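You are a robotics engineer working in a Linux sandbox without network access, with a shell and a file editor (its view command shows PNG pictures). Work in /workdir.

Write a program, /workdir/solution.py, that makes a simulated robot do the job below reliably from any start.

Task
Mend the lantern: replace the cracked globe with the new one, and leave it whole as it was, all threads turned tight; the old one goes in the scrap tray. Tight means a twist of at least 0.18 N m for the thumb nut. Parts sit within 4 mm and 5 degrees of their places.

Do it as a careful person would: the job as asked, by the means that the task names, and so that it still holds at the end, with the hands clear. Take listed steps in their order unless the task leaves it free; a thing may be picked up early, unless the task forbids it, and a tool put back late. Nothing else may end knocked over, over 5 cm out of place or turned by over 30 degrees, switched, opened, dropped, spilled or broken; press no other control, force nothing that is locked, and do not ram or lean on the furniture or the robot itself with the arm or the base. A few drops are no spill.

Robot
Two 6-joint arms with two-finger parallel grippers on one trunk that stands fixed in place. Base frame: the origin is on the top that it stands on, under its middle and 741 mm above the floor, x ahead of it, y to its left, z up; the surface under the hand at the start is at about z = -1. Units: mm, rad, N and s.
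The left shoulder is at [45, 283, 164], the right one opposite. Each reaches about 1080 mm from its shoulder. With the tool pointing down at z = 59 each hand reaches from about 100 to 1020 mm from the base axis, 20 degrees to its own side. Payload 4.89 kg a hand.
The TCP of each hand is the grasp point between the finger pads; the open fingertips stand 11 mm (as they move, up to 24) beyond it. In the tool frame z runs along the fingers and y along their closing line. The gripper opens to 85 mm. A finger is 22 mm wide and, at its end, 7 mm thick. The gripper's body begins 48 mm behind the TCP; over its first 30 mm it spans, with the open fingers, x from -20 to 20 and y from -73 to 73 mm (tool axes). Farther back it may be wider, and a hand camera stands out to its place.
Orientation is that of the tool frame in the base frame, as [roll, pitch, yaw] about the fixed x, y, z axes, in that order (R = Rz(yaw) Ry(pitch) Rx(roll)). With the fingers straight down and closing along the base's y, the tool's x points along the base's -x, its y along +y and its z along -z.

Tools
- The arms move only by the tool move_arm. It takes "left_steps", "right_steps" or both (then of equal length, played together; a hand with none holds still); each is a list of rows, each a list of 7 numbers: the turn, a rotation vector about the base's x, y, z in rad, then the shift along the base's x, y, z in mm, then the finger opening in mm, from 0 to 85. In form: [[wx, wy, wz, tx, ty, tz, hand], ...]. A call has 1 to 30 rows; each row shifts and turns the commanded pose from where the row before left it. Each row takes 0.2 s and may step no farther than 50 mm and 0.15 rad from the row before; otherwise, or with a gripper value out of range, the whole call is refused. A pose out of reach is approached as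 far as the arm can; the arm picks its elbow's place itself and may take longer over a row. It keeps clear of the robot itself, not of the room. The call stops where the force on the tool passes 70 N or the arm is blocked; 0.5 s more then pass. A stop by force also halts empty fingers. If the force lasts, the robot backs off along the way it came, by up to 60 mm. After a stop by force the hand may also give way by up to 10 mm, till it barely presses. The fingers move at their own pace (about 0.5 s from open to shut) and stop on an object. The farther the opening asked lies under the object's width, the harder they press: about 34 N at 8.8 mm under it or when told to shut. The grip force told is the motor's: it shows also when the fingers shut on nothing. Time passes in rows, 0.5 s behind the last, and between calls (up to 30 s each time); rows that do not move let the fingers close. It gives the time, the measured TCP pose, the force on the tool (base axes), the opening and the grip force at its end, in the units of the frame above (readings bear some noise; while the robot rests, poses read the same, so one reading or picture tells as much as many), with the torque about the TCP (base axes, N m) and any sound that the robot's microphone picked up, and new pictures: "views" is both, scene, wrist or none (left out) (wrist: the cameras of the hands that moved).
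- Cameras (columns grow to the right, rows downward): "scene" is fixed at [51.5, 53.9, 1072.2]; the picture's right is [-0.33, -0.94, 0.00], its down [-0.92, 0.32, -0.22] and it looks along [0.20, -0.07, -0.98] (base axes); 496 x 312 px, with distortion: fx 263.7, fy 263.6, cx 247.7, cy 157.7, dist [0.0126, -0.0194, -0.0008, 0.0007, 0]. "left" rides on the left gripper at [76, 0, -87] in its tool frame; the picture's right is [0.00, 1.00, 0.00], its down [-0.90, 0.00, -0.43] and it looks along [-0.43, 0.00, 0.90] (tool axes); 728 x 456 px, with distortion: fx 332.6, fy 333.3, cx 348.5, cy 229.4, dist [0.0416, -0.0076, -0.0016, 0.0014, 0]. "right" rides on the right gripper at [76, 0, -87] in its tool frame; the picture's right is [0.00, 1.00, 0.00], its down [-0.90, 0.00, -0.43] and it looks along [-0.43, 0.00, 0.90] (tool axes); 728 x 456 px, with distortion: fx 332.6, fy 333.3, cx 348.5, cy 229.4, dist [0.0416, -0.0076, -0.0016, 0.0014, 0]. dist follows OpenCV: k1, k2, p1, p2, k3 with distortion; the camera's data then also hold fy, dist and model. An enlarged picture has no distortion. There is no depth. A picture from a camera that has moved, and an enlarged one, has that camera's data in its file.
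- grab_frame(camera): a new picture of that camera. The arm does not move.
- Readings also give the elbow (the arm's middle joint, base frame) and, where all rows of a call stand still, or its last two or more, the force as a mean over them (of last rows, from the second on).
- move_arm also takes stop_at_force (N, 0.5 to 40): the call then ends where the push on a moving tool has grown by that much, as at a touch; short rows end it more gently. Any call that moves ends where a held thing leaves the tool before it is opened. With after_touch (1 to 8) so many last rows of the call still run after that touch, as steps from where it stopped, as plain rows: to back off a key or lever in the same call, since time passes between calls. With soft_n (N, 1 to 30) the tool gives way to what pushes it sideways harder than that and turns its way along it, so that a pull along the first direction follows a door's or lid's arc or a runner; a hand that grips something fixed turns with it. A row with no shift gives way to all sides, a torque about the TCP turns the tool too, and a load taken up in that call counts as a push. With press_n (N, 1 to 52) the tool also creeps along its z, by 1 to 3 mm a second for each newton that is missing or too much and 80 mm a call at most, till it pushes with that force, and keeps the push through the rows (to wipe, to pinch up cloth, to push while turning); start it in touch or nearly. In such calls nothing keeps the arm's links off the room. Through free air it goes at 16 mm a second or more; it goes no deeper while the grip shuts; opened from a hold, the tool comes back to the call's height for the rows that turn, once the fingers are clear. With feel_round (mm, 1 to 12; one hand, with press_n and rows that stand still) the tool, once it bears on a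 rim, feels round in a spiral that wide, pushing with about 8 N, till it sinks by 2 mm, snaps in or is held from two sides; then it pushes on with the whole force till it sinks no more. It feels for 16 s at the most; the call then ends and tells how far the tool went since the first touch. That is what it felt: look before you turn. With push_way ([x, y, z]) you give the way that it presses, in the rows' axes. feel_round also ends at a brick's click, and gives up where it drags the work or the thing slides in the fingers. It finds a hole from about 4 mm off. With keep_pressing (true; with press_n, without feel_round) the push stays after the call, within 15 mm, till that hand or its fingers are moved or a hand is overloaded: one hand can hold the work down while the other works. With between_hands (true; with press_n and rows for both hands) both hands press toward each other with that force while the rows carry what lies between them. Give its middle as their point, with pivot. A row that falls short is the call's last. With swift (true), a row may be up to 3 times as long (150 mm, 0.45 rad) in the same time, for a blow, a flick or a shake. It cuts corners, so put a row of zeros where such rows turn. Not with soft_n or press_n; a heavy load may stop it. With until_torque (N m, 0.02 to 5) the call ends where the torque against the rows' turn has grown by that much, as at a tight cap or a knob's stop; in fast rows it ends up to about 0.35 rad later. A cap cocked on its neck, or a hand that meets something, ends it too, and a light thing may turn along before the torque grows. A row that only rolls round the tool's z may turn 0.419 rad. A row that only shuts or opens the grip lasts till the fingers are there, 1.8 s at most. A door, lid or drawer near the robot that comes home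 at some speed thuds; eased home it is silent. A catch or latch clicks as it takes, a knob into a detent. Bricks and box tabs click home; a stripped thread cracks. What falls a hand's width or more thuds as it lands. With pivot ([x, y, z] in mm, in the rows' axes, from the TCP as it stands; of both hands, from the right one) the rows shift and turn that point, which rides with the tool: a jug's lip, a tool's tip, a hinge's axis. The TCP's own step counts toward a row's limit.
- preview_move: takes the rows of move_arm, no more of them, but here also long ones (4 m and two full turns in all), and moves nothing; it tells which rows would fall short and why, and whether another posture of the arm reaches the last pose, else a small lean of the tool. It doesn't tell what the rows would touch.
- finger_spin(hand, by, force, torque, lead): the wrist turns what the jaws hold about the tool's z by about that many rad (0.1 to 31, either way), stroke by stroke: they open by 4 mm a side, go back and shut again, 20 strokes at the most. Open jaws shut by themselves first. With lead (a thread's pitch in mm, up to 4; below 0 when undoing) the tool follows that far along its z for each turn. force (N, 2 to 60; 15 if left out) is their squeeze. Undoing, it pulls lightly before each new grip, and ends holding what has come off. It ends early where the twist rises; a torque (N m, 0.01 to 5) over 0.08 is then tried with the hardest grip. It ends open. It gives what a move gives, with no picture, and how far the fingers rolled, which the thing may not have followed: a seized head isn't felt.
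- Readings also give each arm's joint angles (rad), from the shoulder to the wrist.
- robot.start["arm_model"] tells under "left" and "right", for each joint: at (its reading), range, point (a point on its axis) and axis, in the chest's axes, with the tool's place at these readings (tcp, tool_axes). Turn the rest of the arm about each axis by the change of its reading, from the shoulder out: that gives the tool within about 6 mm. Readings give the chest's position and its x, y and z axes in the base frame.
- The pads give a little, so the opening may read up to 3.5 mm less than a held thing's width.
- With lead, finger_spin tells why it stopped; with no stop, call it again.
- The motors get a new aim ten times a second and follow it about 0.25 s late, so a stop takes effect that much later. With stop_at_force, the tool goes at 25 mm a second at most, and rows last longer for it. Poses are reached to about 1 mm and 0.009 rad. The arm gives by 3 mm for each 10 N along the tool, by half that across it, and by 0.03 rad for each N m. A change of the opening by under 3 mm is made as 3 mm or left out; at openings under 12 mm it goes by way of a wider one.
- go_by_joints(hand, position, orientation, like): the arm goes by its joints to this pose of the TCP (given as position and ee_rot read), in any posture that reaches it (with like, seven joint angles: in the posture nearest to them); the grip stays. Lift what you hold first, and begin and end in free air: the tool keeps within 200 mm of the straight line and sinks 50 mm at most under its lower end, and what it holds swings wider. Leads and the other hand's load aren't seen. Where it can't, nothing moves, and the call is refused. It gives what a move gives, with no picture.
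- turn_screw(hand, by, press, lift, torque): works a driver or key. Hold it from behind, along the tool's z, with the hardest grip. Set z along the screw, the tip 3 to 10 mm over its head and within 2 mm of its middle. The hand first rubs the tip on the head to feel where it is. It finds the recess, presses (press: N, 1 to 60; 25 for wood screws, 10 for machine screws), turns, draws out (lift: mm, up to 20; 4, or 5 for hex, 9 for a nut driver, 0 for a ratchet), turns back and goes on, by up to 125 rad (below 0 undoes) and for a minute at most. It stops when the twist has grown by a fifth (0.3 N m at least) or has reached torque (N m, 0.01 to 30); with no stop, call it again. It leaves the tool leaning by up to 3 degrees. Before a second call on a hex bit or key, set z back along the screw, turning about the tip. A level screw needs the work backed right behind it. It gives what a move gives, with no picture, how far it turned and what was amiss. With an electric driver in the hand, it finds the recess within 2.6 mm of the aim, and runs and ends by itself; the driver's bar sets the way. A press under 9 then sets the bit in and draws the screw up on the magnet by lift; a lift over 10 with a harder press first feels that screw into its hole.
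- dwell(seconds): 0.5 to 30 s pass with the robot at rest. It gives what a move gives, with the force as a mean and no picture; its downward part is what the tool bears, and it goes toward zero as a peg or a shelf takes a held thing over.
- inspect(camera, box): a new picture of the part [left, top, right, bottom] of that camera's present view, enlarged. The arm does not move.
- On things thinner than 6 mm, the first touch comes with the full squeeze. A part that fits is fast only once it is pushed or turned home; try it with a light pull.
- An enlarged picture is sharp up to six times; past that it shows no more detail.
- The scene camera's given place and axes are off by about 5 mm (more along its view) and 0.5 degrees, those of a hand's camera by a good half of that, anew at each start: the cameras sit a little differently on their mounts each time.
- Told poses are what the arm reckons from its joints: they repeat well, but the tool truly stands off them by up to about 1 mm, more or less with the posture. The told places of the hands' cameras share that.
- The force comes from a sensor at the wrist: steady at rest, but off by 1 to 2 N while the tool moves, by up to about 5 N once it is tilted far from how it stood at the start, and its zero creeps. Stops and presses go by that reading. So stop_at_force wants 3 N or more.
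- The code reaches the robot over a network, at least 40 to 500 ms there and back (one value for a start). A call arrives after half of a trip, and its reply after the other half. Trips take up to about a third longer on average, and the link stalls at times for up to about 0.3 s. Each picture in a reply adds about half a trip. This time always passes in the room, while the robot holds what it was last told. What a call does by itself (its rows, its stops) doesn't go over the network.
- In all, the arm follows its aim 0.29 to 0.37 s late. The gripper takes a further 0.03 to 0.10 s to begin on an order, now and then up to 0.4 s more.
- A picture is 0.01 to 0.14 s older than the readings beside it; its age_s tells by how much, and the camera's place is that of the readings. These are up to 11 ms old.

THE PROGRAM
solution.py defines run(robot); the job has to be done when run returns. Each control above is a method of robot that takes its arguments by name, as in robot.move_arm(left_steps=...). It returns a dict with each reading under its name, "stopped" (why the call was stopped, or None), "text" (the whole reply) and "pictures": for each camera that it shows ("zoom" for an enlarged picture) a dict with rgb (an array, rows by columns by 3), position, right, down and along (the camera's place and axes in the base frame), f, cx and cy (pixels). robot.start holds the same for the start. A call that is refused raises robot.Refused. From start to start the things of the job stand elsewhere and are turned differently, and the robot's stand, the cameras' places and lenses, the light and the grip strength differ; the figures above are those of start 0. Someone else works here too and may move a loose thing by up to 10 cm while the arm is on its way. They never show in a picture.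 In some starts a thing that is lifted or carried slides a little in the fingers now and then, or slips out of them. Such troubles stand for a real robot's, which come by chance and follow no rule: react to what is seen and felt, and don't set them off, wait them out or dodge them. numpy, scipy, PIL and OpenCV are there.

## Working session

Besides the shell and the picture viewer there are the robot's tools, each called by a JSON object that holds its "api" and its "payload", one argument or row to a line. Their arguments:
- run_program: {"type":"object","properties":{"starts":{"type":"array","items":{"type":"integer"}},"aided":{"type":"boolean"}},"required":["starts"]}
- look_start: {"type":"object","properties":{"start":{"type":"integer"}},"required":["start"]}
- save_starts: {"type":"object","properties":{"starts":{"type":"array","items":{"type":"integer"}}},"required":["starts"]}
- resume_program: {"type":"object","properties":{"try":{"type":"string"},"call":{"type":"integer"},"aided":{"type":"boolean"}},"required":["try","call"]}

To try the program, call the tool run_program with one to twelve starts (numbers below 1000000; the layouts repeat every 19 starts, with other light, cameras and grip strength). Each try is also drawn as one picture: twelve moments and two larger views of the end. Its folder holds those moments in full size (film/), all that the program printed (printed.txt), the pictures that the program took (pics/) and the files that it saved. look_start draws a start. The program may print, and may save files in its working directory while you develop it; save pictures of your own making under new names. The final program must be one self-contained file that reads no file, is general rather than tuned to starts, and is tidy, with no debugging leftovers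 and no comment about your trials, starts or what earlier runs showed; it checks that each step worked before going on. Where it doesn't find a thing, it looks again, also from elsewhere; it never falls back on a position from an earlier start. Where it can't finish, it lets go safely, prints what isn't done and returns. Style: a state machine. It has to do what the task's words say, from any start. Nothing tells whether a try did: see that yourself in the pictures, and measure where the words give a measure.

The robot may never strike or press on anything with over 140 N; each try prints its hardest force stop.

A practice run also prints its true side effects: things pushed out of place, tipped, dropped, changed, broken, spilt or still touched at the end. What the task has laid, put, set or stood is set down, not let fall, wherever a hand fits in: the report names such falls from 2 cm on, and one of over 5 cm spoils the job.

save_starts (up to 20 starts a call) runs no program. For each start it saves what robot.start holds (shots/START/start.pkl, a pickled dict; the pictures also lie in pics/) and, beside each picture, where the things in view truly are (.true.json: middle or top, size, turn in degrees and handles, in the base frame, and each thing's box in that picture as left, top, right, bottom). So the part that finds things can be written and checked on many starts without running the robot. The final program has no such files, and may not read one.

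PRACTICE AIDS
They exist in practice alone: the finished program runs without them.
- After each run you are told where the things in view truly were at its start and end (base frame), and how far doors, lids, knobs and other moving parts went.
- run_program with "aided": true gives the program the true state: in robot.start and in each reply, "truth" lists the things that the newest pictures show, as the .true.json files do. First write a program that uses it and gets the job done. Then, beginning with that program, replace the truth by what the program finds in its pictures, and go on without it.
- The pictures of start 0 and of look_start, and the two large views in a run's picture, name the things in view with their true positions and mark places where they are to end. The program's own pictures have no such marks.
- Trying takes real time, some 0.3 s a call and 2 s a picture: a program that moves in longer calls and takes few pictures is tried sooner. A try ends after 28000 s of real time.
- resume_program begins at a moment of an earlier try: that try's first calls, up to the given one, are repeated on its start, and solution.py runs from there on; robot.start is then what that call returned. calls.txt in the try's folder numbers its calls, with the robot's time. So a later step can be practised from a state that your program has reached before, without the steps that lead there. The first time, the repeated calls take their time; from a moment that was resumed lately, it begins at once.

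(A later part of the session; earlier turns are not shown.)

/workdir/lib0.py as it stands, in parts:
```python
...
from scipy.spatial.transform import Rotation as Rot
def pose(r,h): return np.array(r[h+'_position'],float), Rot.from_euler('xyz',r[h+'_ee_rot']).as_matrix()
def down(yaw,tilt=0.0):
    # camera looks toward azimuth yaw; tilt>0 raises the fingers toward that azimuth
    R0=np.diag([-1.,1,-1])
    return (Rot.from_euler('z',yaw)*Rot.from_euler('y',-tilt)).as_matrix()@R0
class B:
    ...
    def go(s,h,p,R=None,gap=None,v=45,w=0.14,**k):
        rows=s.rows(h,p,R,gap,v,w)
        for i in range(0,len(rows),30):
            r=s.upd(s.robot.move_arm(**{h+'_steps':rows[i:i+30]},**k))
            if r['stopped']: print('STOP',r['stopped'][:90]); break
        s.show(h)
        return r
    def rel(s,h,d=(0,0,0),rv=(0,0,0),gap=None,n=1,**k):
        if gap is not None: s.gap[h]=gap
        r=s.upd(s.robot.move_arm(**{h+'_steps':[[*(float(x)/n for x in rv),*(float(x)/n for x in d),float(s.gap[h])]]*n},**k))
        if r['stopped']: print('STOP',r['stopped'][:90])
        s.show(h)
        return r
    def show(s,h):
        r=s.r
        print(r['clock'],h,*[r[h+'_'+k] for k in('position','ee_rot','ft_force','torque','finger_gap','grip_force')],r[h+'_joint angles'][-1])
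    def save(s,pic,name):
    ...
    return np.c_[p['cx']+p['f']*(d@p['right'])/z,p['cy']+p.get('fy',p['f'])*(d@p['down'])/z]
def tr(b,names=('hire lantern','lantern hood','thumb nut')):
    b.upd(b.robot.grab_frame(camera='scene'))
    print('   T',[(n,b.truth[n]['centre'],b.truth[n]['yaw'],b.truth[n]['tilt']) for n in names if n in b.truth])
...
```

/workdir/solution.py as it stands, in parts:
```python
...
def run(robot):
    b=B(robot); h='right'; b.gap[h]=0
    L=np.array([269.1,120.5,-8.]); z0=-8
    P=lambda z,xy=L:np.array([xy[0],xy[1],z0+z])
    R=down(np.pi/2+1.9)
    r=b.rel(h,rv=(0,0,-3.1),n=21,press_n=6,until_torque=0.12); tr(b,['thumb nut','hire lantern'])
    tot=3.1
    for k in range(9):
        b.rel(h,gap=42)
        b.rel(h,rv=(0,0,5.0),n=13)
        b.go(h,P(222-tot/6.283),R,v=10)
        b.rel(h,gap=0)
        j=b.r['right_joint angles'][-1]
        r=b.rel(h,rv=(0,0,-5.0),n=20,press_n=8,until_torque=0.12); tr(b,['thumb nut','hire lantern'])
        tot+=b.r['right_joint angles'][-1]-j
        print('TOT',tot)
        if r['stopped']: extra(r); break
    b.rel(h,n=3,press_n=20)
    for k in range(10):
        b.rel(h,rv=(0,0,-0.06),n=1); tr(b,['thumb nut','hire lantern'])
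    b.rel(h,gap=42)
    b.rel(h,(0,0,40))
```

View /workdir/view/a.png

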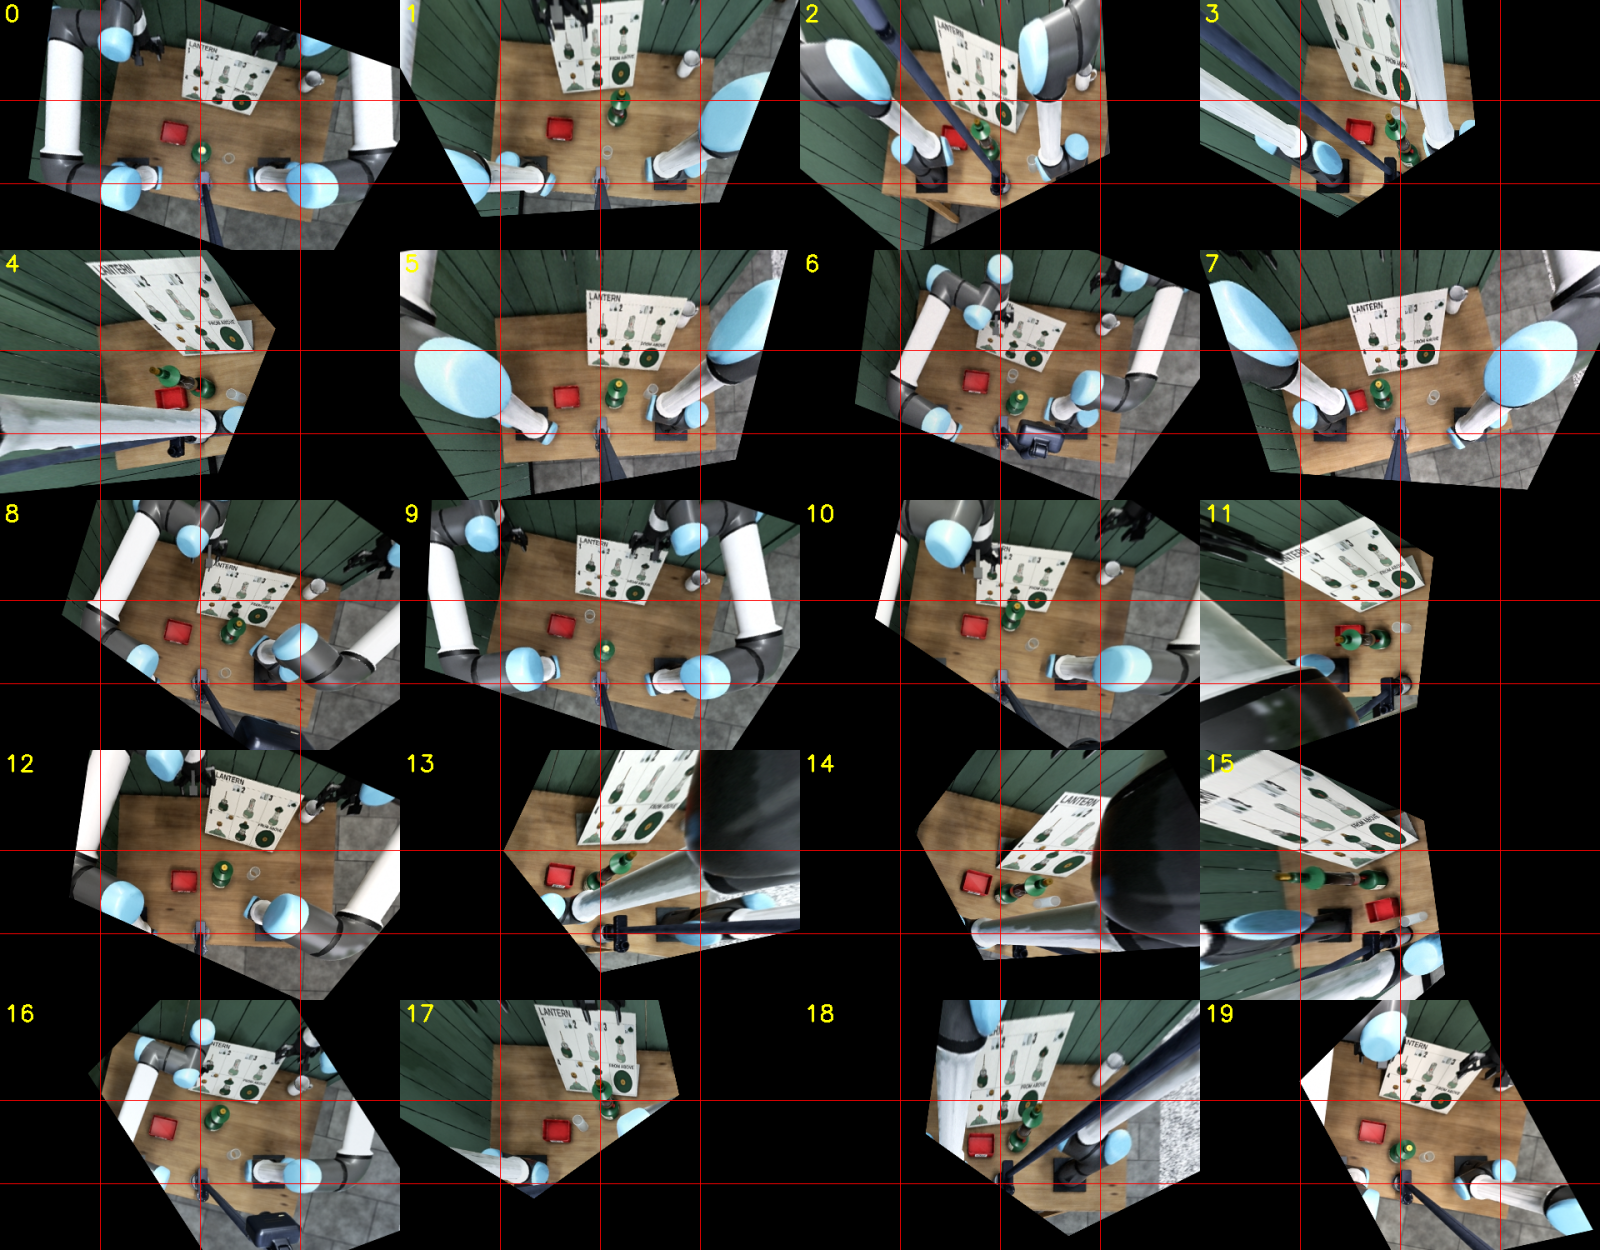

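```bash
cd /workdir; cat lib0.py - > solution.py <<'EOF'
BASE={'left':np.array([60,420.]),'right':np.array([60,-420.])}
class C(B):
    held=None; last={}; off=None
    def show(s,h):
        r=s.r
        for n,t in s.truth.items():
            if 'centre' not in t: continue
            c=np.array(t['centre'])
            if n==s.held:
                p,R=pose(r,h); off=np.r_[R.T@(c-p),t['tilt']]
                if s.off is None or np.abs(off-s.off).max()>1.5:
                    print('  inhand',n,off.round(1),end=' '); B.show(s,h); s.off=off
            elif n in s.last and np.abs(c-s.last[n]).max()>2: print('  MOVED',r['clock'],n,s.last[n],c,t['tilt'],r[h+'_position'])
            s.last[n]=c
        for k in r:
            if 'sound' in k or 'heard' in k or 'micro' in k: print('  SOUND',k,r[k])
        if r['stopped'] and 'as much as' not in r['stopped']: print(r['stopped'])
def run(robot):
    b=C(robot)
    for h,s in(('left',1),('right',-1)):
        b.go(h,[400,s*500,430],down(0))
    h='right'
    b.go(h,[270,-60,430],down(0),views='wrist')
    z0=b.truth['hire lantern']['foot_top_z'][0]
    P=lambda z,xy:np.array([xy[0],xy[1],z0+z])
    at=lambda n:np.array(b.truth[n].get('centre',b.truth[n].get('top')))[:2]
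    L=at('hire lantern')
    R=down(np.pi/2-3.1)
    b.go(h,P(260,L),R,gap=42)
    L=at('hire lantern')
    b.go(h,P(260,L),R,gap=42)
    j=b.r['right_joint angles'][-1]; b.rel(h,rv=(0,0,j-2.8),n=10); R=down(b.r['right_ee_rot'][2]+np.pi)
    b.go(h,P(216,L),R,v=10)
    print('yaws',b.truth['hire lantern']['yaw'])
    for k in range(7):
        b.rel(h,gap=0)
        if k==0:
            o=[]
            for i in range(10):
                r=b.rel(h,rv=(0,0,0.1)); o.append((r['right_torque'][2],b.truth['thumb nut']['yaw'],b.truth['hire lantern']['yaw']))
            print('grip',r['right_grip_force'],r['right_ft_force'],o)
            b.rel(h,rv=(0,0,4.6),n=12)
        else: b.rel(h,rv=(0,0,5.6),n=14)
        if k==6: break
        b.rel(h,gap=42)
        b.rel(h,rv=(0,0,-5.6),n=14)
        b.go(h,P(216+0.9*(k+1),at('hire lantern')),R,v=10)
    print('nut',b.truth['thumb nut']['centre'][2]-z0,b.truth['hire lantern']['yaw'])
    b.held='thumb nut'
    for i in range(3): r=b.rel(h,(0,0,1.5)); print(r['right_ft_force'],end='')
    b.rel(h,(0,0,25),n=5,stop_at_force=5)
    b.rel(h,rv=(0,0,-2.8),n=8)
    def spot(avoid):
        best=None
        lf=b.truth['lantern leaflet']; a=np.radians(lf['yaw']+90)
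        for x in range(120,420,15):
            for y in range(-250,250,15):
                q=np.array([x,y])
                if np.linalg.norm(q-BASE['right'])<330 or np.linalg.norm(q-BASE['left'])<280: continue
                c=min([np.linalg.norm(q-v)-r for v,r in avoid]+[(at('lantern leaflet')-q)@[np.cos(a),np.sin(a)]-97])
                if best is None or c>best[0]: best=(c,q)
        return best[1]
    tn='scrap tray' if 'scrap tray' in b.truth else 'scrap tray inside'
    av=lambda:[(at('hire lantern'),56),(at(tn),90),(at('new globe'),60),(np.zeros(2),80)]
    def face(q):
        d=at('hire lantern')-q; return np.arctan2(d[1],d[0])
    def turn(h,yaw,q):
        p=np.array(b.r[h+'_position'][:2]); az=lambda v:np.arctan2(*(v-BASE[h])[::-1])
        d=(yaw-(b.r[h+'_ee_rot'][2]+np.pi)+np.pi)%(2*np.pi)-np.pi
        j=b.r[h+'_joint angles'][-1]; j2=j+az(q)-az(p)
        d=min([d,d+2*np.pi,d-2*np.pi],key=lambda d:abs(j2-d)); d=np.clip(d,max(j,j2)-2.8,min(j,j2)+2.8)
        b.rel(h,rv=(0,0,d),n=int(abs(d)/0.3)+1); return down(b.r[h+'_ee_rot'][2]+np.pi)
    def put(h,q,z,top,gap,yaw=None):
        b.go(h,P(top,b.r[h+'_position']),v=25)
        R=turn(h,face(q) if yaw is None else yaw,q)
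        b.go(h,P(top,q),R,v=35); b.go(h,P(top,q),R); b.go(h,P(z+12,q),R,v=25)
        b.rel(h,(0,0,-16),n=8,stop_at_force=4)
        n=b.held; b.held=None; b.off=None
        b.rel(h,gap=gap); print('PUT',n,b.truth[n]['centre'],b.truth[n]['tilt'],q)
        b.go(h,P(310,q),R,views='wrist')
    def take(h,n,z,gap,yaw=None):
        q=at(n); R=turn(h,face(q) if yaw is None else yaw,q)
        b.go(h,P(310,q),R,gap=gap,views='wrist'); b.go(h,P(z+70,at(n)),R); b.go(h,P(z+50,at(n)),R); b.go(h,P(z,at(n)),R,v=12)
        b.held=n; print('TAKE',n); b.rel(h,gap=0)
    N=spot(av()); put(h,N,27,260,45)
    take(h,'lantern hood',195,62,0.7)
    H=spot(av()+[(N,20)]); put(h,H,40,265,62)
    b.go(h,P(310,at('hire lantern')),views='wrist')
    take(h,'cracked globe',159,85,0.7)
    put(h,at(tn),83,305,85)
    G=at('new globe')
    if np.linalg.norm(G-BASE['right'])<330:
        turn(h,0,np.array([400,-500]));b.go(h,[400,-500,430],down(0)); h='left'; b.go(h,[300,0,400])
    take(h,'new globe',79,85)
    put(h,at('hire lantern'),159,305,85,0.)
    if h=='left':
        b.go(h,[400,500,430],down(0)); h='right'; b.go(h,[300,-100,400])
    take(h,'lantern hood',40,62)
    put(h,H,40,265,62,0.)
    take(h,'thumb nut',27.5,45)
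    put(h,N,27,265,45,0.)
EOF
```

```text
(no output)
```

{"api": "run_program", "payload": {
  "starts": [0,1,2,3,4,5,6,7,8,9,10,12],
  "aided": true
}}

```text
start 0: the program ran to its end; ended at 292 s after 138 calls; force stops 1, the hardest at 85 N; side effects: none; picture: runs/012_start0/film.png
truly, at the start (base frame, mm): hire lantern middle [175.0, 16.0, 101.0], turned -162.0 degrees; new globe middle [149.0, -140.0, 37.0], turned -3.0 degrees; lantern hood middle [175.0, 16.0, 171.0], turned -162.0 degrees; thumb nut middle [175.0, 16.0, 196.0], turned -162.0 degrees; scrap tray inside top [302.0, 171.0, 3.0], turned -101.0 degrees; lantern leaflet middle [559.0, -100.0, 132.0], turned -106.0 degrees; scrap tray middle [302.0, 171.0, 14.0], turned -101.0 degrees
truly, at the end (base frame, mm): hire lantern middle [174.0, 17.0, 101.0], turned -159.0 degrees; new globe middle [149.0, -140.0, 37.0], turned -3.0 degrees; lantern hood middle [314.0, -205.0, 16.0], turned 161.0 degrees; thumb nut middle [329.0, -85.0, 7.0], turned 45.0 degrees; cracked globe middle [303.0, 171.0, 41.0], turned 10.0 degrees; scrap tray inside top [302.0, 171.0, 3.0], turned -101.0 degrees; lantern leaflet middle [559.0, -100.0, 132.0], turned -106.0 degrees; scrap tray middle [302.0, 171.0, 14.0], turned -101.0 degrees
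329.0, -84.0, 7.0] 0 [330 -85]
TAKE lantern hood
  inhand lantern hood [ 0.7  0.2 23.1  0. ] 144.8 right [174.5, 17.2, 194.1] [-3.14, 0.01, -2.444] [0.6, 0.2, 0.6] [-0.03, 0.08, 0.02] 41.9 33.9 0.319
STOP stopped in row 8 (right hand): the force on the tool changed by as much as was asked; the 
PUT lantern hood [316.0, -205.0, 16.0] 0 [ 315 -205]
TAKE cracked globe
  inhand cracked globe [ 0.6 -0.  40.7  0. ] 174.7 right [174.3, 17.2, 157.7] [3.14, 0.005, -2.437] [-0.1, -0.3, 0.3] [0.04, -0.01, 0.03] 56.8 33.9 0.309
  inhand cracked globe [ 0.7  0.1 47.4  0. ] 186.1 right [302.2, 170.7, 94.4] [3.141, -0.002, 0.532] [1.2, 0.8, 0.2] [-0.12, 0.18, 0.03] 56.8 33.7 -2.704
STOP stopped in row 6 (right hand): the force on the tool changed by as much as was asked; the 
PUT cracked globe [303.0, 171.0, 41.0] 0 [302. 171.]
TAKE new globe
  inhand new globe [ -0.5   0.4 179.8   0. ] 213.3 left [149.5, -140.2, 216.8] [3.141, -0.002, -1.731] [-0.2, 0.3, 0.2] [-0.04, -0.02, 0.01] 0.0 25.3 2.585
  inhand new globe [-6.000e-01  2.000e-01  2.674e+02  0.000e+00] 215.1 left [149.3, -140.1, 304.4] [3.141, -0.002, -1.731] [0.1, 0.4, -0.3] [-0.06, 0.03, 0.0] 0.0 25.6 2.585
  inhand new globe [140.4  72.4 267.6   0. ] 218.5 left [174.5, 17.3, 303.8] [3.138, -0.004, -1.253] [-0.2, 0.4, 0.2] [-0.06, -0.03, 0.0] 0.0 25.2 2.855
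STOP stopped in row 6 (left hand): the force on the tool passed its limit at 85 N (the readings
  inhand new globe [139.5  73.9 189.3   0. ] 221.8 left [173.7, 16.3, 226.0] [-3.14, -0.003, -1.244] [-0.3, 0.8, 3.6] [0.1, 0.07, 0.0] 0.0 23.9 2.869
stopped in row 6 (left hand): the force on the tool passed its limit at 85 N (the readings are from after the stop); the commanded pose is now the measured one
STOP stopped in row 3 (left hand): the force on the tool changed by as much as was asked; the c
PUT new globe [149.0, -140.0, 37.0] 0 [174.  17.]
TAKE lantern hood
  inhand lantern hood [-0.4 -0.3 22.9  0. ] 245.8 right [316.0, -205.4, 38.9] [3.136, -0.002, -1.0] [0.0, 0.1, 2.8] [-0.05, 0.13, 0.03] 41.9 34.1 -1.854
STOP stopped in row 8 (right hand): the force on the tool changed by as much as was asked; the 
PUT lantern hood [314.0, -205.0, 16.0] 0 [ 315 -205]
TAKE thumb nut
  inhand thumb nut [ 0.3 -0.  19.6  0. ] 274.3 right [328.8, -83.8, 26.6] [3.138, 0.0, -0.571] [0.4, -0.6, 0.9] [0.08, 0.08, 0.03] 28.0 33.0 -1.991
STOP stopped in row 8 (right hand): the force on the tool changed by as much as was asked; the 
PUT thumb nut [329.0, -85.0, 7.0] 0 [330 -85]

start 1: the program ran to its end; ended at 248 s after 133 calls; force stops 0; side effects: none; picture: runs/012_start1/film.png
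truly, at the start (base frame, mm): hire lantern middle [394.0, -97.0, 93.0], turned -143.0 degrees; new globe middle [169.0, -38.0, 29.0], turned -151.0 degrees; lantern hood middle [394.0, -97.0, 164.0], turned -143.0 degrees; thumb nut middle [394.0, -97.0, 189.0], turned -143.0 degrees; cracked globe middle [394.0, -97.0, 109.0], turned -143.0 degrees; scrap tray inside top [319.0, 242.0, -4.0], turned -95.0 degrees; lantern leaflet middle [658.0, 25.0, 124.0], turned -84.0 degrees
truly, at the end (base frame, mm): hire lantern middle [394.0, -97.0, 93.0], turned -140.0 degrees; new globe middle [395.0, -97.0, 109.0], turned -136.0 degrees; lantern hood middle [406.0, 65.0, 9.0], turned -157.0 degrees; thumb nut middle [135.0, 140.0, 0.0], turned 85.0 degrees; cracked globe middle [319.0, 242.0, 33.0], turned 102.0 degrees; scrap tray inside top [319.0, 242.0, -4.0], turned -95.0 degrees; scrap tray middle [319.0, 242.0, 7.0], turned -95.0 degrees
yaws -143.0
grip 44.7 [0.2, -0.1, 0.7] [(-0.37, -141.0, -141.0), (-0.34, -136.0, -141.0), (-0.27, -130.0, -141.0), (-0.19, -124.0, -141.0), (-0.09, -118.0, -141.0), (-0.04, -112.0, -141.0), (-0.04, -107.0, -141.0), (-0.04, -101.0, -141.0), (-0.04, -95.0, -141.0), (-0.04, -89.0, -141.0)]
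nut 203.0 -140.0
  inhand thumb nut [ 0.1 -0.2 20.   0. ] 99.5 right [393.9, -97.1, 215.0] [3.138, -0.003, 0.134] [0.2, 0.5, -0.7] [-0.08, 0.04, -0.02] 28.1 44.4 -2.798
[0.2, 0.5, -0.7][0.1, 0.3, -0.7][0.2, 0.3, -0.5]STOP stopped in row 8 (right hand): the force on the tool changed by as much as was asked; the 
PUT thumb nut [135.0, 139.0, 0.0] 0 [135 140]
TAKE lantern hood
  inhand lantern hood [ 0.3 -0.2 23.8  0. ] 131.0 right [394.2, -96.6, 187.8] [-3.136, 0.0, -2.855] [-0.1, 0.1, 0.8] [-0.05, 0.0, -0.01] 41.9 44.8 0.194
STOP stopped in row 8 (right hand): the force on the tool changed by as much as was asked; the 
PUT lantern hood [405.0, 65.0, 9.0] 0 [405  65]
TAKE cracked globe
  inhand cracked globe [ 0.2  0.4 42.   0. ] 157.4 right [394.5, -97.0, 151.0] [-3.14, -0.004, -2.436] [-0.3, 0.2, 0.5] [-0.05, -0.04, 0.0] 56.8 45.1 -0.229
STOP stopped in row 8 (right hand): the force on the tool changed by as much as was asked; the 
PUT cracked globe [319.0, 242.0, 33.0] 0 [319. 242.]
TAKE new globe
  inhand new globe [-0.1 -0.6 41.9  0. ] 184.5 right [168.9, -37.5, 70.9] [3.138, 0.002, 2.882] [-0.2, 0.5, 0.0] [-0.07, -0.04, 0.01] 56.8 44.4 1.21
STOP stopped in row 8 (right hand): the force on the tool changed by as much as was asked; the 
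PUT new globe [395.0, -97.0, 109.0] 0 [394. -97.]
TAKE lantern hood
  inhand lantern hood [-0.3  0.6 23.3  0. ] 209.2 right [405.5, 65.3, 32.3] [-3.14, -0.001, 1.505] [-0.3, -0.2, 0.2] [0.01, -0.03, 0.0] 41.9 45.0 2.361
STOP stopped in row 8 (right hand): the force on the tool changed by as much as was asked; the 
PUT lantern hood [406.0, 65.0, 9.0] 0 [405  65]
TAKE thumb nut
  inhand thumb nut [ 0.5 -0.1 19.5  0. ] 234.6 right [135.4, 138.7, 19.5] [3.14, 0.0, 2.405] [-0.3, 0.2, 0.9] [-0.04, -0.04, 0.01] 28.1 45.0 1.934
STOP stopped in row 8 (right hand): the force on the tool changed by as much as was asked; the 
PUT thumb nut [135.0, 140.0, 0.0] 0 [135 140]

start 2: the program ran to its end; ended at 259 s after 138 calls; force stops 1, the hardest at 103 N; side effects: wl cracked was dropped, not set down; picture: runs/012_start2/film.png
truly, at the start (base frame, mm): hire lantern middle [195.0, 64.0, 101.0], turned -129.0 degrees; new globe middle [96.0, -190.0, 37.0], turned -146.0 degrees; lantern hood middle [195.0, 64.0, 172.0], turned -129.0 degrees; thumb nut middle [195.0, 64.0, 197.0], turned -129.0 degrees; cracked globe middle [195.0, 64.0, 117.0], turned -129.0 degrees; scrap tray inside top [274.0, 269.0, 4.0], turned -98.0 degrees; lantern leaflet middle [482.0, 62.0, 132.0], turned -115.0 degrees
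truly, at the end (base frame, mm): hire lantern middle [195.0, 64.0, 101.0], turned -128.0 degrees; new globe middle [96.0, -190.0, 37.0], turned -146.0 degrees; lantern hood middle [314.0, 110.0, 17.0], turned -161.0 degrees; thumb nut middle [259.0, -20.0, 8.0], turned -169.0 degrees; cracked globe middle [273.0, 269.0, 41.0], turned 86.0 degrees; scrap tray inside top [274.0, 269.0, 4.0], turned -98.0 degrees; lantern leaflet middle [482.0, 62.0, 132.0], turned -115.0 degrees
372
  inhand new globe [ 29.4  65.8 293.9   0. ] 189.9 left [149.6, -140.8, 330.7] [3.14, -0.002, -1.253] [-0.4, -0.2, 0.5] [0.0, -0.04, 0.0] 0.0 30.4 3.061
  inhand new globe [210.6 172.1 269.2   0. ] 192.0 left [195.3, 64.8, 304.7] [3.138, -0.004, -1.257] [-0.2, -0.8, 0.8] [0.1, -0.02, -0.01] 0.0 30.0 2.73
  inhand new globe [211.  174.7 266.4   0. ] 193.0 left [195.4, 63.6, 305.0] [3.14, 0.009, -1.246] [-0.1, -0.3, 0.7] [0.03, -0.01, -0.01] 0.0 29.9 2.744
STOP stopped in row 6 (left hand): the force on the tool passed its limit at 103 N (the reading
  inhand new globe [208.7 174.8 189.8   0. ] 194.9 left [194.7, 63.7, 226.9] [-3.128, -0.011, -1.257] [-0.1, -0.5, 5.9] [-0.07, -0.07, -0.01] 0.0 28.0 2.742
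stopped in row 6 (left hand): the force on the tool passed its limit at 103 N (the readings are from after the stop); the commanded pose is now the measured one
STOP stopped in row 2 (left hand): the force on the tool changed by as much as was asked; the c
PUT new globe [96.0, -190.0, 37.0] 0 [195.  64.]
TAKE lantern hood
  inhand lantern hood [-0.   0.  23.5  0. ] 217.6 right [314.0, 110.2, 40.5] [3.135, 0.002, 0.248] [-0.1, 0.1, 0.0] [-0.01, -0.01, -0.01] 42.1 37.5 -2.494
STOP stopped in row 8 (right hand): the force on the tool changed by as much as was asked; the 
PUT lantern hood [314.0, 110.0, 17.0] 0 [315 110]
  MOVED 242.1 thumb nut [210. -85.   8.] [259. -20.   8.] 0 [210.2, -85.0, 27.1]
TAKE thumb nut
  inhand thumb nut [-59.4 -55.6  19.3   0. ] 243.4 right [210.1, -85.0, 27.2] [3.141, 0.003, -1.464] [0.1, -0.1, 0.5] [0.01, 0.01, -0.01] 0.0 23.9 -0.902
  inhand thumb nut [-59.5 -55.5 257.3   0. ] 246.2 right [209.8, -85.9, 265.0] [-3.14, 0.003, -1.464] [0.0, 0.1, -0.4] [-0.02, 0.0, -0.02] 0.0 24.1 -0.904
  inhand thumb nut [-47.6  66.1 256.7   0. ] 248.2 right [210.3, -85.7, 264.6] [-3.14, 0.004, 3.141] [-0.1, -0.6, 0.0] [0.09, -0.02, -0.02] 0.0 24.1 0.777
  inhand thumb nut [-51.3  64.2 257.    0. ] 250.3 right [210.1, -84.7, 265.3] [3.14, -0.009, -3.14] [-0.4, -0.3, -0.1] [0.05, -0.08, -0.02] 0.0 24.7 0.77
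  inhand thumb nut [-49.5  64.6  31.    0. ] 253.1 right [209.6, -84.7, 38.9] [3.14, 0.0, -3.14] [-0.2, -0.2, 0.1] [0.04, -0.03, -0.01] 0.0 24.5 0.775
STOP stopped in row 8 (right hand): the force on the tool changed by as much as was asked; the 
  inhand thumb nut [-48.7  65.1  16.    0. ] 255.8 right [210.4, -85.2, 23.9] [3.14, 0.0, -3.14] [-0.1, -0.2, 0.0] [0.03, -0.02, -0.01] 0.0 24.4 0.771
PUT thumb nut [259.0, -20.0, 8.0] 0 [210 -85]

start 3: the program ran to its end; ended at 223 s after 133 calls; force stops 0; side effects: none; picture: runs/012_start3/film.png
truly, at the start (base frame, mm): hire lantern middle [165.0, -57.0, 93.0], turned -112.0 degrees; new globe middle [360.0, -10.0, 29.0], turned 65.0 degrees; lantern hood middle [165.0, -57.0, 163.0], turned -112.0 degrees; thumb nut middle [165.0, -57.0, 188.0], turned -112.0 degrees; cracked globe middle [165.0, -57.0, 109.0], turned -112.0 degrees; scrap tray inside top [313.0, 241.0, -5.0], turned -98.0 degrees; lantern leaflet middle [624.0, 72.0, 124.0], turned -109.0 degrees
truly, at the end (base frame, mm): hire lantern middle [165.0, -58.0, 93.0], turned -108.0 degrees; new globe middle [164.0, -58.0, 109.0], turned -127.0 degrees; lantern hood middle [135.0, 134.0, 8.0], turned 134.0 degrees; thumb nut middle [300.0, -188.0, -1.0], turned -32.0 degrees; cracked globe middle [312.0, 242.0, 33.0], turned 104.0 degrees; scrap tray inside top [313.0, 241.0, -5.0], turned -98.0 degrees
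2, -0.4] [0.01, -0.04, -0.01] 28.0 45.0 -2.806
[0.1, -0.2, -0.4][-0.3, -0.1, -0.7][-0.1, -0.2, -0.6]  inhand thumb nut [ 0.5  0.8 19.3  0. ] 96.9 right [164.9, -58.1, 242.3] [-3.14, 0.002, -2.206] [0.0, -0.3, -0.5] [0.04, 0.0, -0.02] 28.0 44.5 -0.009
  inhand thumb nut [-1.   0.1 18.7  0. ] 101.4 right [299.8, -189.7, 249.7] [-3.141, 0.002, -0.775] [-0.4, 0.4, -0.2] [-0.05, -0.06, 0.0] 28.0 44.7 -2.018
STOP stopped in row 8 (right hand): the force on the tool changed by as much as was asked; the 
PUT thumb nut [299.0, -190.0, -1.0] 0 [ 300 -190]
TAKE lantern hood
  inhand lantern hood [ 0.8 -0.  23.4  0. ] 119.1 right [165.5, -57.4, 186.4] [-3.138, 0.0, -2.436] [-0.1, -0.6, 0.3] [0.08, 0.0, 0.0] 41.2 44.9 0.223
  MOVED 130.2 lantern hood [135. 134. 146.] [135. 134.   8.] 0 [136.0, 132.7, 168.8]
  SOUND heard thud
PUT lantern hood [135.0, 134.0, 8.0] 0 [135 140]
TAKE cracked globe
  inhand cracked globe [ 0.6  0.6 41.6  0. ] 141.3 right [165.0, -57.0, 150.6] [-3.142, -0.003, -2.436] [0.0, -0.4, 0.0] [0.05, -0.01, 0.01] 56.8 45.0 0.222
  inhand cracked globe [ 0.5 -1.3 41.9  1. ] 145.7 right [165.1, -57.0, 295.9] [-3.141, -0.002, 1.267] [0.0, -0.1, -1.3] [0.02, -0.01, -0.01] 56.8 44.3 2.8
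STOP stopped in row 8 (right hand): the force on the tool changed by as much as was asked; the 
PUT cracked globe [312.0, 242.0, 33.0] 0 [313. 241.]
TAKE new globe
  inhand new globe [-1.2 -0.6 41.1  0. ] 169.2 right [360.2, -10.3, 70.1] [-3.142, -0.003, 0.234] [-0.3, -0.5, 0.4] [0.07, -0.04, 0.0] 56.4 44.4 -2.704
  inhand new globe [ 0.3  0.5 41.3  1. ] 177.0 right [165.3, -57.8, 296.3] [3.134, 0.0, -3.14] [0.2, 0.1, -0.5] [0.0, 0.01, -0.01] 56.4 44.9 0.92
STOP stopped in row 8 (right hand): the force on the tool changed by as much as was asked; the 
PUT new globe [164.0, -58.0, 109.0] 0 [165. -58.]
TAKE lantern hood
  inhand lantern hood [  7.1  -0.3 289.6   0. ] 191.7 right [135.9, 127.0, 297.6] [3.14, 0.0, 1.721] [-0.3, -0.5, 0.5] [0.06, -0.06, 0.02] 0.0 36.6 2.609
PUT lantern hood [135.0, 134.0, 8.0] 0 [135 140]
TAKE thumb nut
  inhand thumb nut [ 0.1  0.3 19.3  0. ] 208.8 right [298.7, -190.2, 18.3] [3.14, -0.002, 1.73] [-0.3, -0.2, 0.2] [0.05, -0.09, 0.01] 27.6 44.6 1.761
  inhand thumb nut [-0.4  0.4 21.4  0. ] 217.5 right [299.7, -189.5, 29.4] [3.138, -0.005, -3.131] [-0.5, -0.3, -0.5] [0.05, -0.09, 0.01] 27.6 45.1 0.339
STOP stopped in row 7 (right hand): the force on the tool changed by as much as was asked; the 
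PUT thumb nut [300.0, -188.0, -1.0] 0 [ 300 -190]

start 4: the program ran to its end; ended at 289 s after 138 calls; force stops 1, the hardest at 86 N; side effects: none; picture: runs/012_start4/film.png
truly, at the start (base frame, mm): hire lantern middle [274.0, -41.0, 98.0], turned -142.0 degrees; new globe middle [220.0, -255.0, 34.0], turned 0.0 degrees; lantern hood middle [274.0, -41.0, 168.0], turned -142.0 degrees; thumb nut middle [274.0, -41.0, 193.0], turned -142.0 degrees; cracked globe middle [274.0, -41.0, 114.0], turned -142.0 degrees; scrap tray inside top [213.0, 146.0, 0.0], turned -82.0 degrees; lantern leaflet middle [584.0, -112.0, 129.0], turned -87.0 degrees
truly, at the end (base frame, mm): hire lantern middle [274.0, -41.0, 98.0], turned -142.0 degrees; new globe middle [220.0, -255.0, 34.0], turned 0.0 degrees; lantern hood middle [376.0, 245.0, 13.0], turned 179.0 degrees; thumb nut middle [375.0, -176.0, 4.0], turned 89.0 degrees; cracked globe middle [220.0, 153.0, 38.0], turned 106.0 degrees; scrap tray inside top [213.0, 146.0, 0.0], turned -82.0 degrees; lantern leaflet middle [584.0, -112.0, 129.0], turned -87.0 degrees
1, -0.3, -0.4][-0.6, -0.3, -0.8][-0.6, -0.3, -0.7]STOP stopped in row 8 (right hand): the force on the tool changed by as much as was asked; the 
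PUT thumb nut [375.0, -174.0, 4.0] 0 [ 375 -175]
TAKE lantern hood
  inhand lantern hood [ 0.1 -0.1 23.3  0. ] 140.8 right [273.8, -40.9, 191.3] [-3.136, 0.007, -2.45] [-0.3, -0.9, 0.0] [0.11, -0.04, -0.01] 42.0 39.9 0.056
STOP stopped in row 8 (right hand): the force on the tool changed by as much as was asked; the 
PUT lantern hood [375.0, 245.0, 13.0] 0 [375 245]
TAKE cracked globe
  inhand cracked globe [ 0.5 -0.  41.   0. ] 172.3 right [274.2, -40.8, 155.0] [-3.141, 0.005, -2.445] [-0.5, -0.1, 0.2] [0.02, -0.09, 0.0] 56.9 38.9 0.047
  MOVED 187.0 cracked globe [213. 146. 104.] [220. 153.  38.] 0 [213.1, 146.1, 145.2]
PUT cracked globe [220.0, 153.0, 38.0] 0 [213. 146.]
TAKE new globe
  inhand new globe [ -0.7   0.9 245.8   0. ] 208.7 left [220.7, -255.4, 279.8] [-3.141, -0.002, -1.815] [-0.1, -0.4, 0.5] [0.06, -0.02, 0.0] 0.0 29.0 2.47
  inhand new globe [ -0.4   0.6 266.6   0. ] 209.9 left [220.5, -255.0, 300.6] [-3.141, -0.002, -1.815] [-0.6, -0.6, -0.1] [0.09, -0.09, -0.01] 0.0 29.2 2.47
  inhand new globe [182.3 122.8 268.4   0. ] 213.9 left [273.7, -40.6, 301.4] [3.138, -0.003, -1.222] [-0.4, -0.7, 0.4] [0.09, -0.06, -0.01] 0.0 29.3 2.787
STOP stopped in row 6 (left hand): the force on the tool passed its limit at 86 N (the readings
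  inhand new globe [179.2 124.5 191.4   0. ] 217.2 left [274.7, -42.0, 223.4] [-3.14, -0.012, -1.222] [-0.9, -0.3, 4.7] [0.01, -0.14, 0.0] 0.0 29.9 2.789
stopped in row 6 (left hand): the force on the tool passed its limit at 86 N (the readings are from after the stop); the commanded pose is now the measured one
STOP stopped in row 2 (left hand): the force on the tool changed by as much as was asked; the c
PUT new globe [220.0, -255.0, 34.0] 0 [274. -41.]
TAKE lantern hood
  inhand lantern hood [-0.9  0.1 23.1  0. ] 241.6 right [375.3, 245.9, 36.1] [-3.138, 0.004, 1.229] [-0.6, 0.9, 1.0] [-0.25, -0.04, -0.02] 42.0 39.9 2.857
STOP stopped in row 8 (right hand): the force on the tool changed by as much as was asked; the 
PUT lantern hood [376.0, 245.0, 13.0] 0 [375 245]
TAKE thumb nut
  inhand thumb nut [-0.6  0.3 19.   0. ] 271.2 right [375.6, -174.3, 23.0] [3.142, 0.0, -0.916] [-0.7, 0.3, 0.1] [-0.06, -0.09, -0.02] 28.1 40.3 -1.906
STOP stopped in row 8 (right hand): the force on the tool changed by as much as was asked; the 
PUT thumb nut [375.0, -176.0, 4.0] 0 [ 375 -175]

start 5: the program ran to its end; ended at 280 s after 138 calls; force stops 1, the hardest at 88 N; side effects: wl cracked was dropped, not set down; picture: runs/012_start5/film.png
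truly, at the start (base frame, mm): hire lantern middle [203.0, -76.0, 95.0], turned -84.0 degrees; new globe middle [236.0, -282.0, 31.0], turned 155.0 degrees; lantern hood middle [203.0, -76.0, 165.0], turned -84.0 degrees; thumb nut middle [203.0, -76.0, 190.0], turned -84.0 degrees; scrap tray inside top [213.0, 207.0, -3.0], turned -86.0 degrees; enamel mug middle [677.0, -486.0, 33.0], turned -80.0 degrees; lantern leaflet middle [490.0, -136.0, 126.0], turned -95.0 degrees
truly, at the end (base frame, mm): hire lantern middle [203.0, -76.0, 95.0], turned -83.0 degrees; new globe middle [236.0, -282.0, 31.0], turned 155.0 degrees; lantern hood middle [148.0, 49.0, 10.0], turned -122.0 degrees; thumb nut middle [315.0, 50.0, 1.0], turned 123.0 degrees; cracked globe middle [214.0, 210.0, 35.0], turned 141.0 degrees; scrap tray inside top [213.0, 207.0, -3.0], turned -86.0 degrees; lantern leaflet middle [490.0, -136.0, 126.0], turned -95.0 degrees; scrap tray middle [213.0, 207.0, 8.0], turned -86.0 degrees
hood [151.0, 50.0, 10.0] 0 [150  50]
TAKE cracked globe
  inhand cracked globe [-0.5 -0.3 41.9  0. ] 170.4 right [203.4, -77.4, 152.9] [3.137, 0.004, -2.438] [-0.4, 0.2, 2.9] [-0.06, 0.03, 0.02] 56.8 37.1 0.099
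  inhand cracked globe [-0.1  0.6 44.6  0. ] 175.1 right [203.3, -76.8, 297.6] [3.14, 0.002, 1.536] [-0.4, -0.2, -1.1] [0.05, -0.06, 0.01] 56.3 36.3 2.414
  inhand cracked globe [ 0.3  0.7 50.4  1. ] 177.8 right [213.3, 206.8, 297.4] [3.142, 0.002, 1.538] [0.3, 0.5, -0.9] [-0.04, 0.02, -0.02] 56.3 35.5 2.726
  MOVED 184.6 cracked globe [214. 207. 164.] [214. 210.  35.] 0 [213.0, 206.6, 214.6]
  SOUND heard thud
PUT cracked globe [214.0, 210.0, 35.0] 0 [213. 207.]
TAKE new globe
  inhand new globe [8.000e-01 2.000e-01 2.446e+02 0.000e+00] 206.3 left [236.1, -282.2, 275.6] [-3.141, 0.004, -1.41] [-0.8, 0.3, 0.7] [-0.03, -0.15, 0.01] 0.0 26.6 2.869
  inhand new globe [  1.3  -0.  266.7   0. ] 207.4 left [235.8, -281.8, 297.7] [-3.141, 0.004, -1.41] [-1.2, 0.0, 0.2] [-0.01, -0.19, -0.01] 0.0 27.7 2.869
  inhand new globe [205.3  39.5 267.4   0. ] 210.7 left [202.0, -75.7, 298.4] [-3.142, 0.0, -1.217] [-0.8, -0.5, 0.6] [0.09, -0.11, 0.01] 0.0 27.2 2.953
STOP stopped in row 6 (left hand): the force on the tool passed its limit at 88 N (the readings
  inhand new globe [201.   38.5 191.7   0. ] 214.0 left [203.3, -77.5, 220.1] [3.136, -0.012, -1.22] [-1.9, -0.4, 5.2] [0.03, -0.05, 0.0] 0.0 0.4 2.946
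stopped in row 6 (left hand): the force on the tool passed its limit at 88 N (the readings are from after the stop); the commanded pose is now the measured one
STOP stopped in row 3 (left hand): the force on the tool changed by as much as was asked; the c
PUT new globe [236.0, -282.0, 31.0] 0 [203. -76.]
TAKE lantern hood
  inhand lantern hood [ 1.4  0.  23.   0. ] 237.1 right [151.3, 49.7, 33.0] [3.134, 0.002, 1.962] [-0.1, -0.6, 1.6] [-0.03, 0.02, -0.02] 41.2 36.9 2.278
  inhand lantern hood [ 0.6  0.3 28.7  0. ] 239.8 right [150.8, 49.3, 258.7] [3.136, 0.002, 1.962] [0.7, 0.1, -1.1] [-0.01, 0.09, -0.01] 41.2 36.8 2.278
STOP stopped in row 5 (right hand): the force on the tool changed by as much as was asked; the 
PUT lantern hood [148.0, 49.0, 10.0] 0 [150  50]
TAKE thumb nut
  inhand thumb nut [ 0.4  0.2 19.7  0. ] 263.5 right [314.7, 49.5, 20.7] [3.138, -0.005, 1.445] [0.2, 0.4, 0.1] [-0.07, 0.02, 0.0] 27.7 37.1 2.517
STOP stopped in row 8 (right hand): the force on the tool changed by as much as was asked; the 
PUT thumb nut [315.0, 50.0, 1.0] 0 [315  50]

start 6: the program ran to its end; ended at 235 s after 133 calls; force stops 0; side effects: none; picture: runs/012_start6/film.png
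truly, at the start (base frame, mm): hire lantern middle [153.0, -80.0, 95.0], turned -82.0 degrees; new globe middle [320.0, -59.0, 31.0], turned 54.0 degrees; lantern hood middle [153.0, -80.0, 165.0], turned -82.0 degrees; thumb nut middle [153.0, -80.0, 190.0], turned -82.0 degrees; scrap tray inside top [293.0, 153.0, -3.0], turned -97.0 degrees; lantern leaflet middle [520.0, -74.0, 126.0], turned -111.0 degrees; enamel mug middle [620.0, -614.0, 33.0], turned -91.0 degrees
truly, at the end (base frame, mm): hire lantern middle [153.0, -80.0, 95.0], turned -77.0 degrees; new globe middle [154.0, -80.0, 111.0], turned -134.0 degrees; lantern hood middle [164.0, 50.0, 10.0], turned -121.0 degrees; thumb nut middle [121.0, 118.0, 1.0], turned 66.0 degrees; cracked globe middle [293.0, 153.0, 35.0], turned 140.0 degrees; scrap tray inside top [293.0, 153.0, -3.0], turned -97.0 degrees; scrap tray middle [293.0, 153.0, 8.0], turned -97.0 degrees
 [-3.141, 0.0, 0.58] [-0.4, -0.2, -0.8] [0.04, -0.04, 0.0] 27.7 38.3 -2.805
[-0.4, -0.2, -0.8][-0.3, -0.2, -0.6][-0.5, -0.5, -1.0]  inhand thumb nut [ 0.1 -0.4 24.8  0. ] 108.3 right [122.4, 111.9, 252.8] [-3.142, -0.002, 1.737] [-0.6, 0.0, -0.4] [0.01, -0.08, 0.02] 27.7 38.1 2.608
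STOP stopped in row 6 (right hand): the held thing left the tool; the commanded pose is now the
  inhand thumb nut [ -2.1  -0.6 138.6   4. ] 111.1 right [121.2, 118.9, 140.6] [-3.142, -0.002, 1.737] [-0.4, 0.5, 0.5] [-0.07, -0.06, 0.01] 0.0 29.5 2.613
  SOUND heard thud
stopped in row 6 (right hand): the held thing left the tool; the commanded pose is now the measured one
  inhand thumb nut [ -1.1  -0.4 138.9   0. ] 113.5 right [121.2, 118.9, 139.9] [-3.142, -0.002, 1.737] [-0.5, 0.5, 0.7] [-0.07, -0.08, 0.02] 0.0 29.8 2.613
PUT thumb nut [121.0, 118.0, 1.0] 0 [120 125]
TAKE lantern hood
  inhand lantern hood [ 0.5 -0.6 22.9  0. ] 125.7 right [153.1, -79.3, 187.9] [3.136, -0.003, -2.451] [-0.6, 0.0, 0.2] [0.0, -0.06, 0.02] 41.4 38.4 0.218
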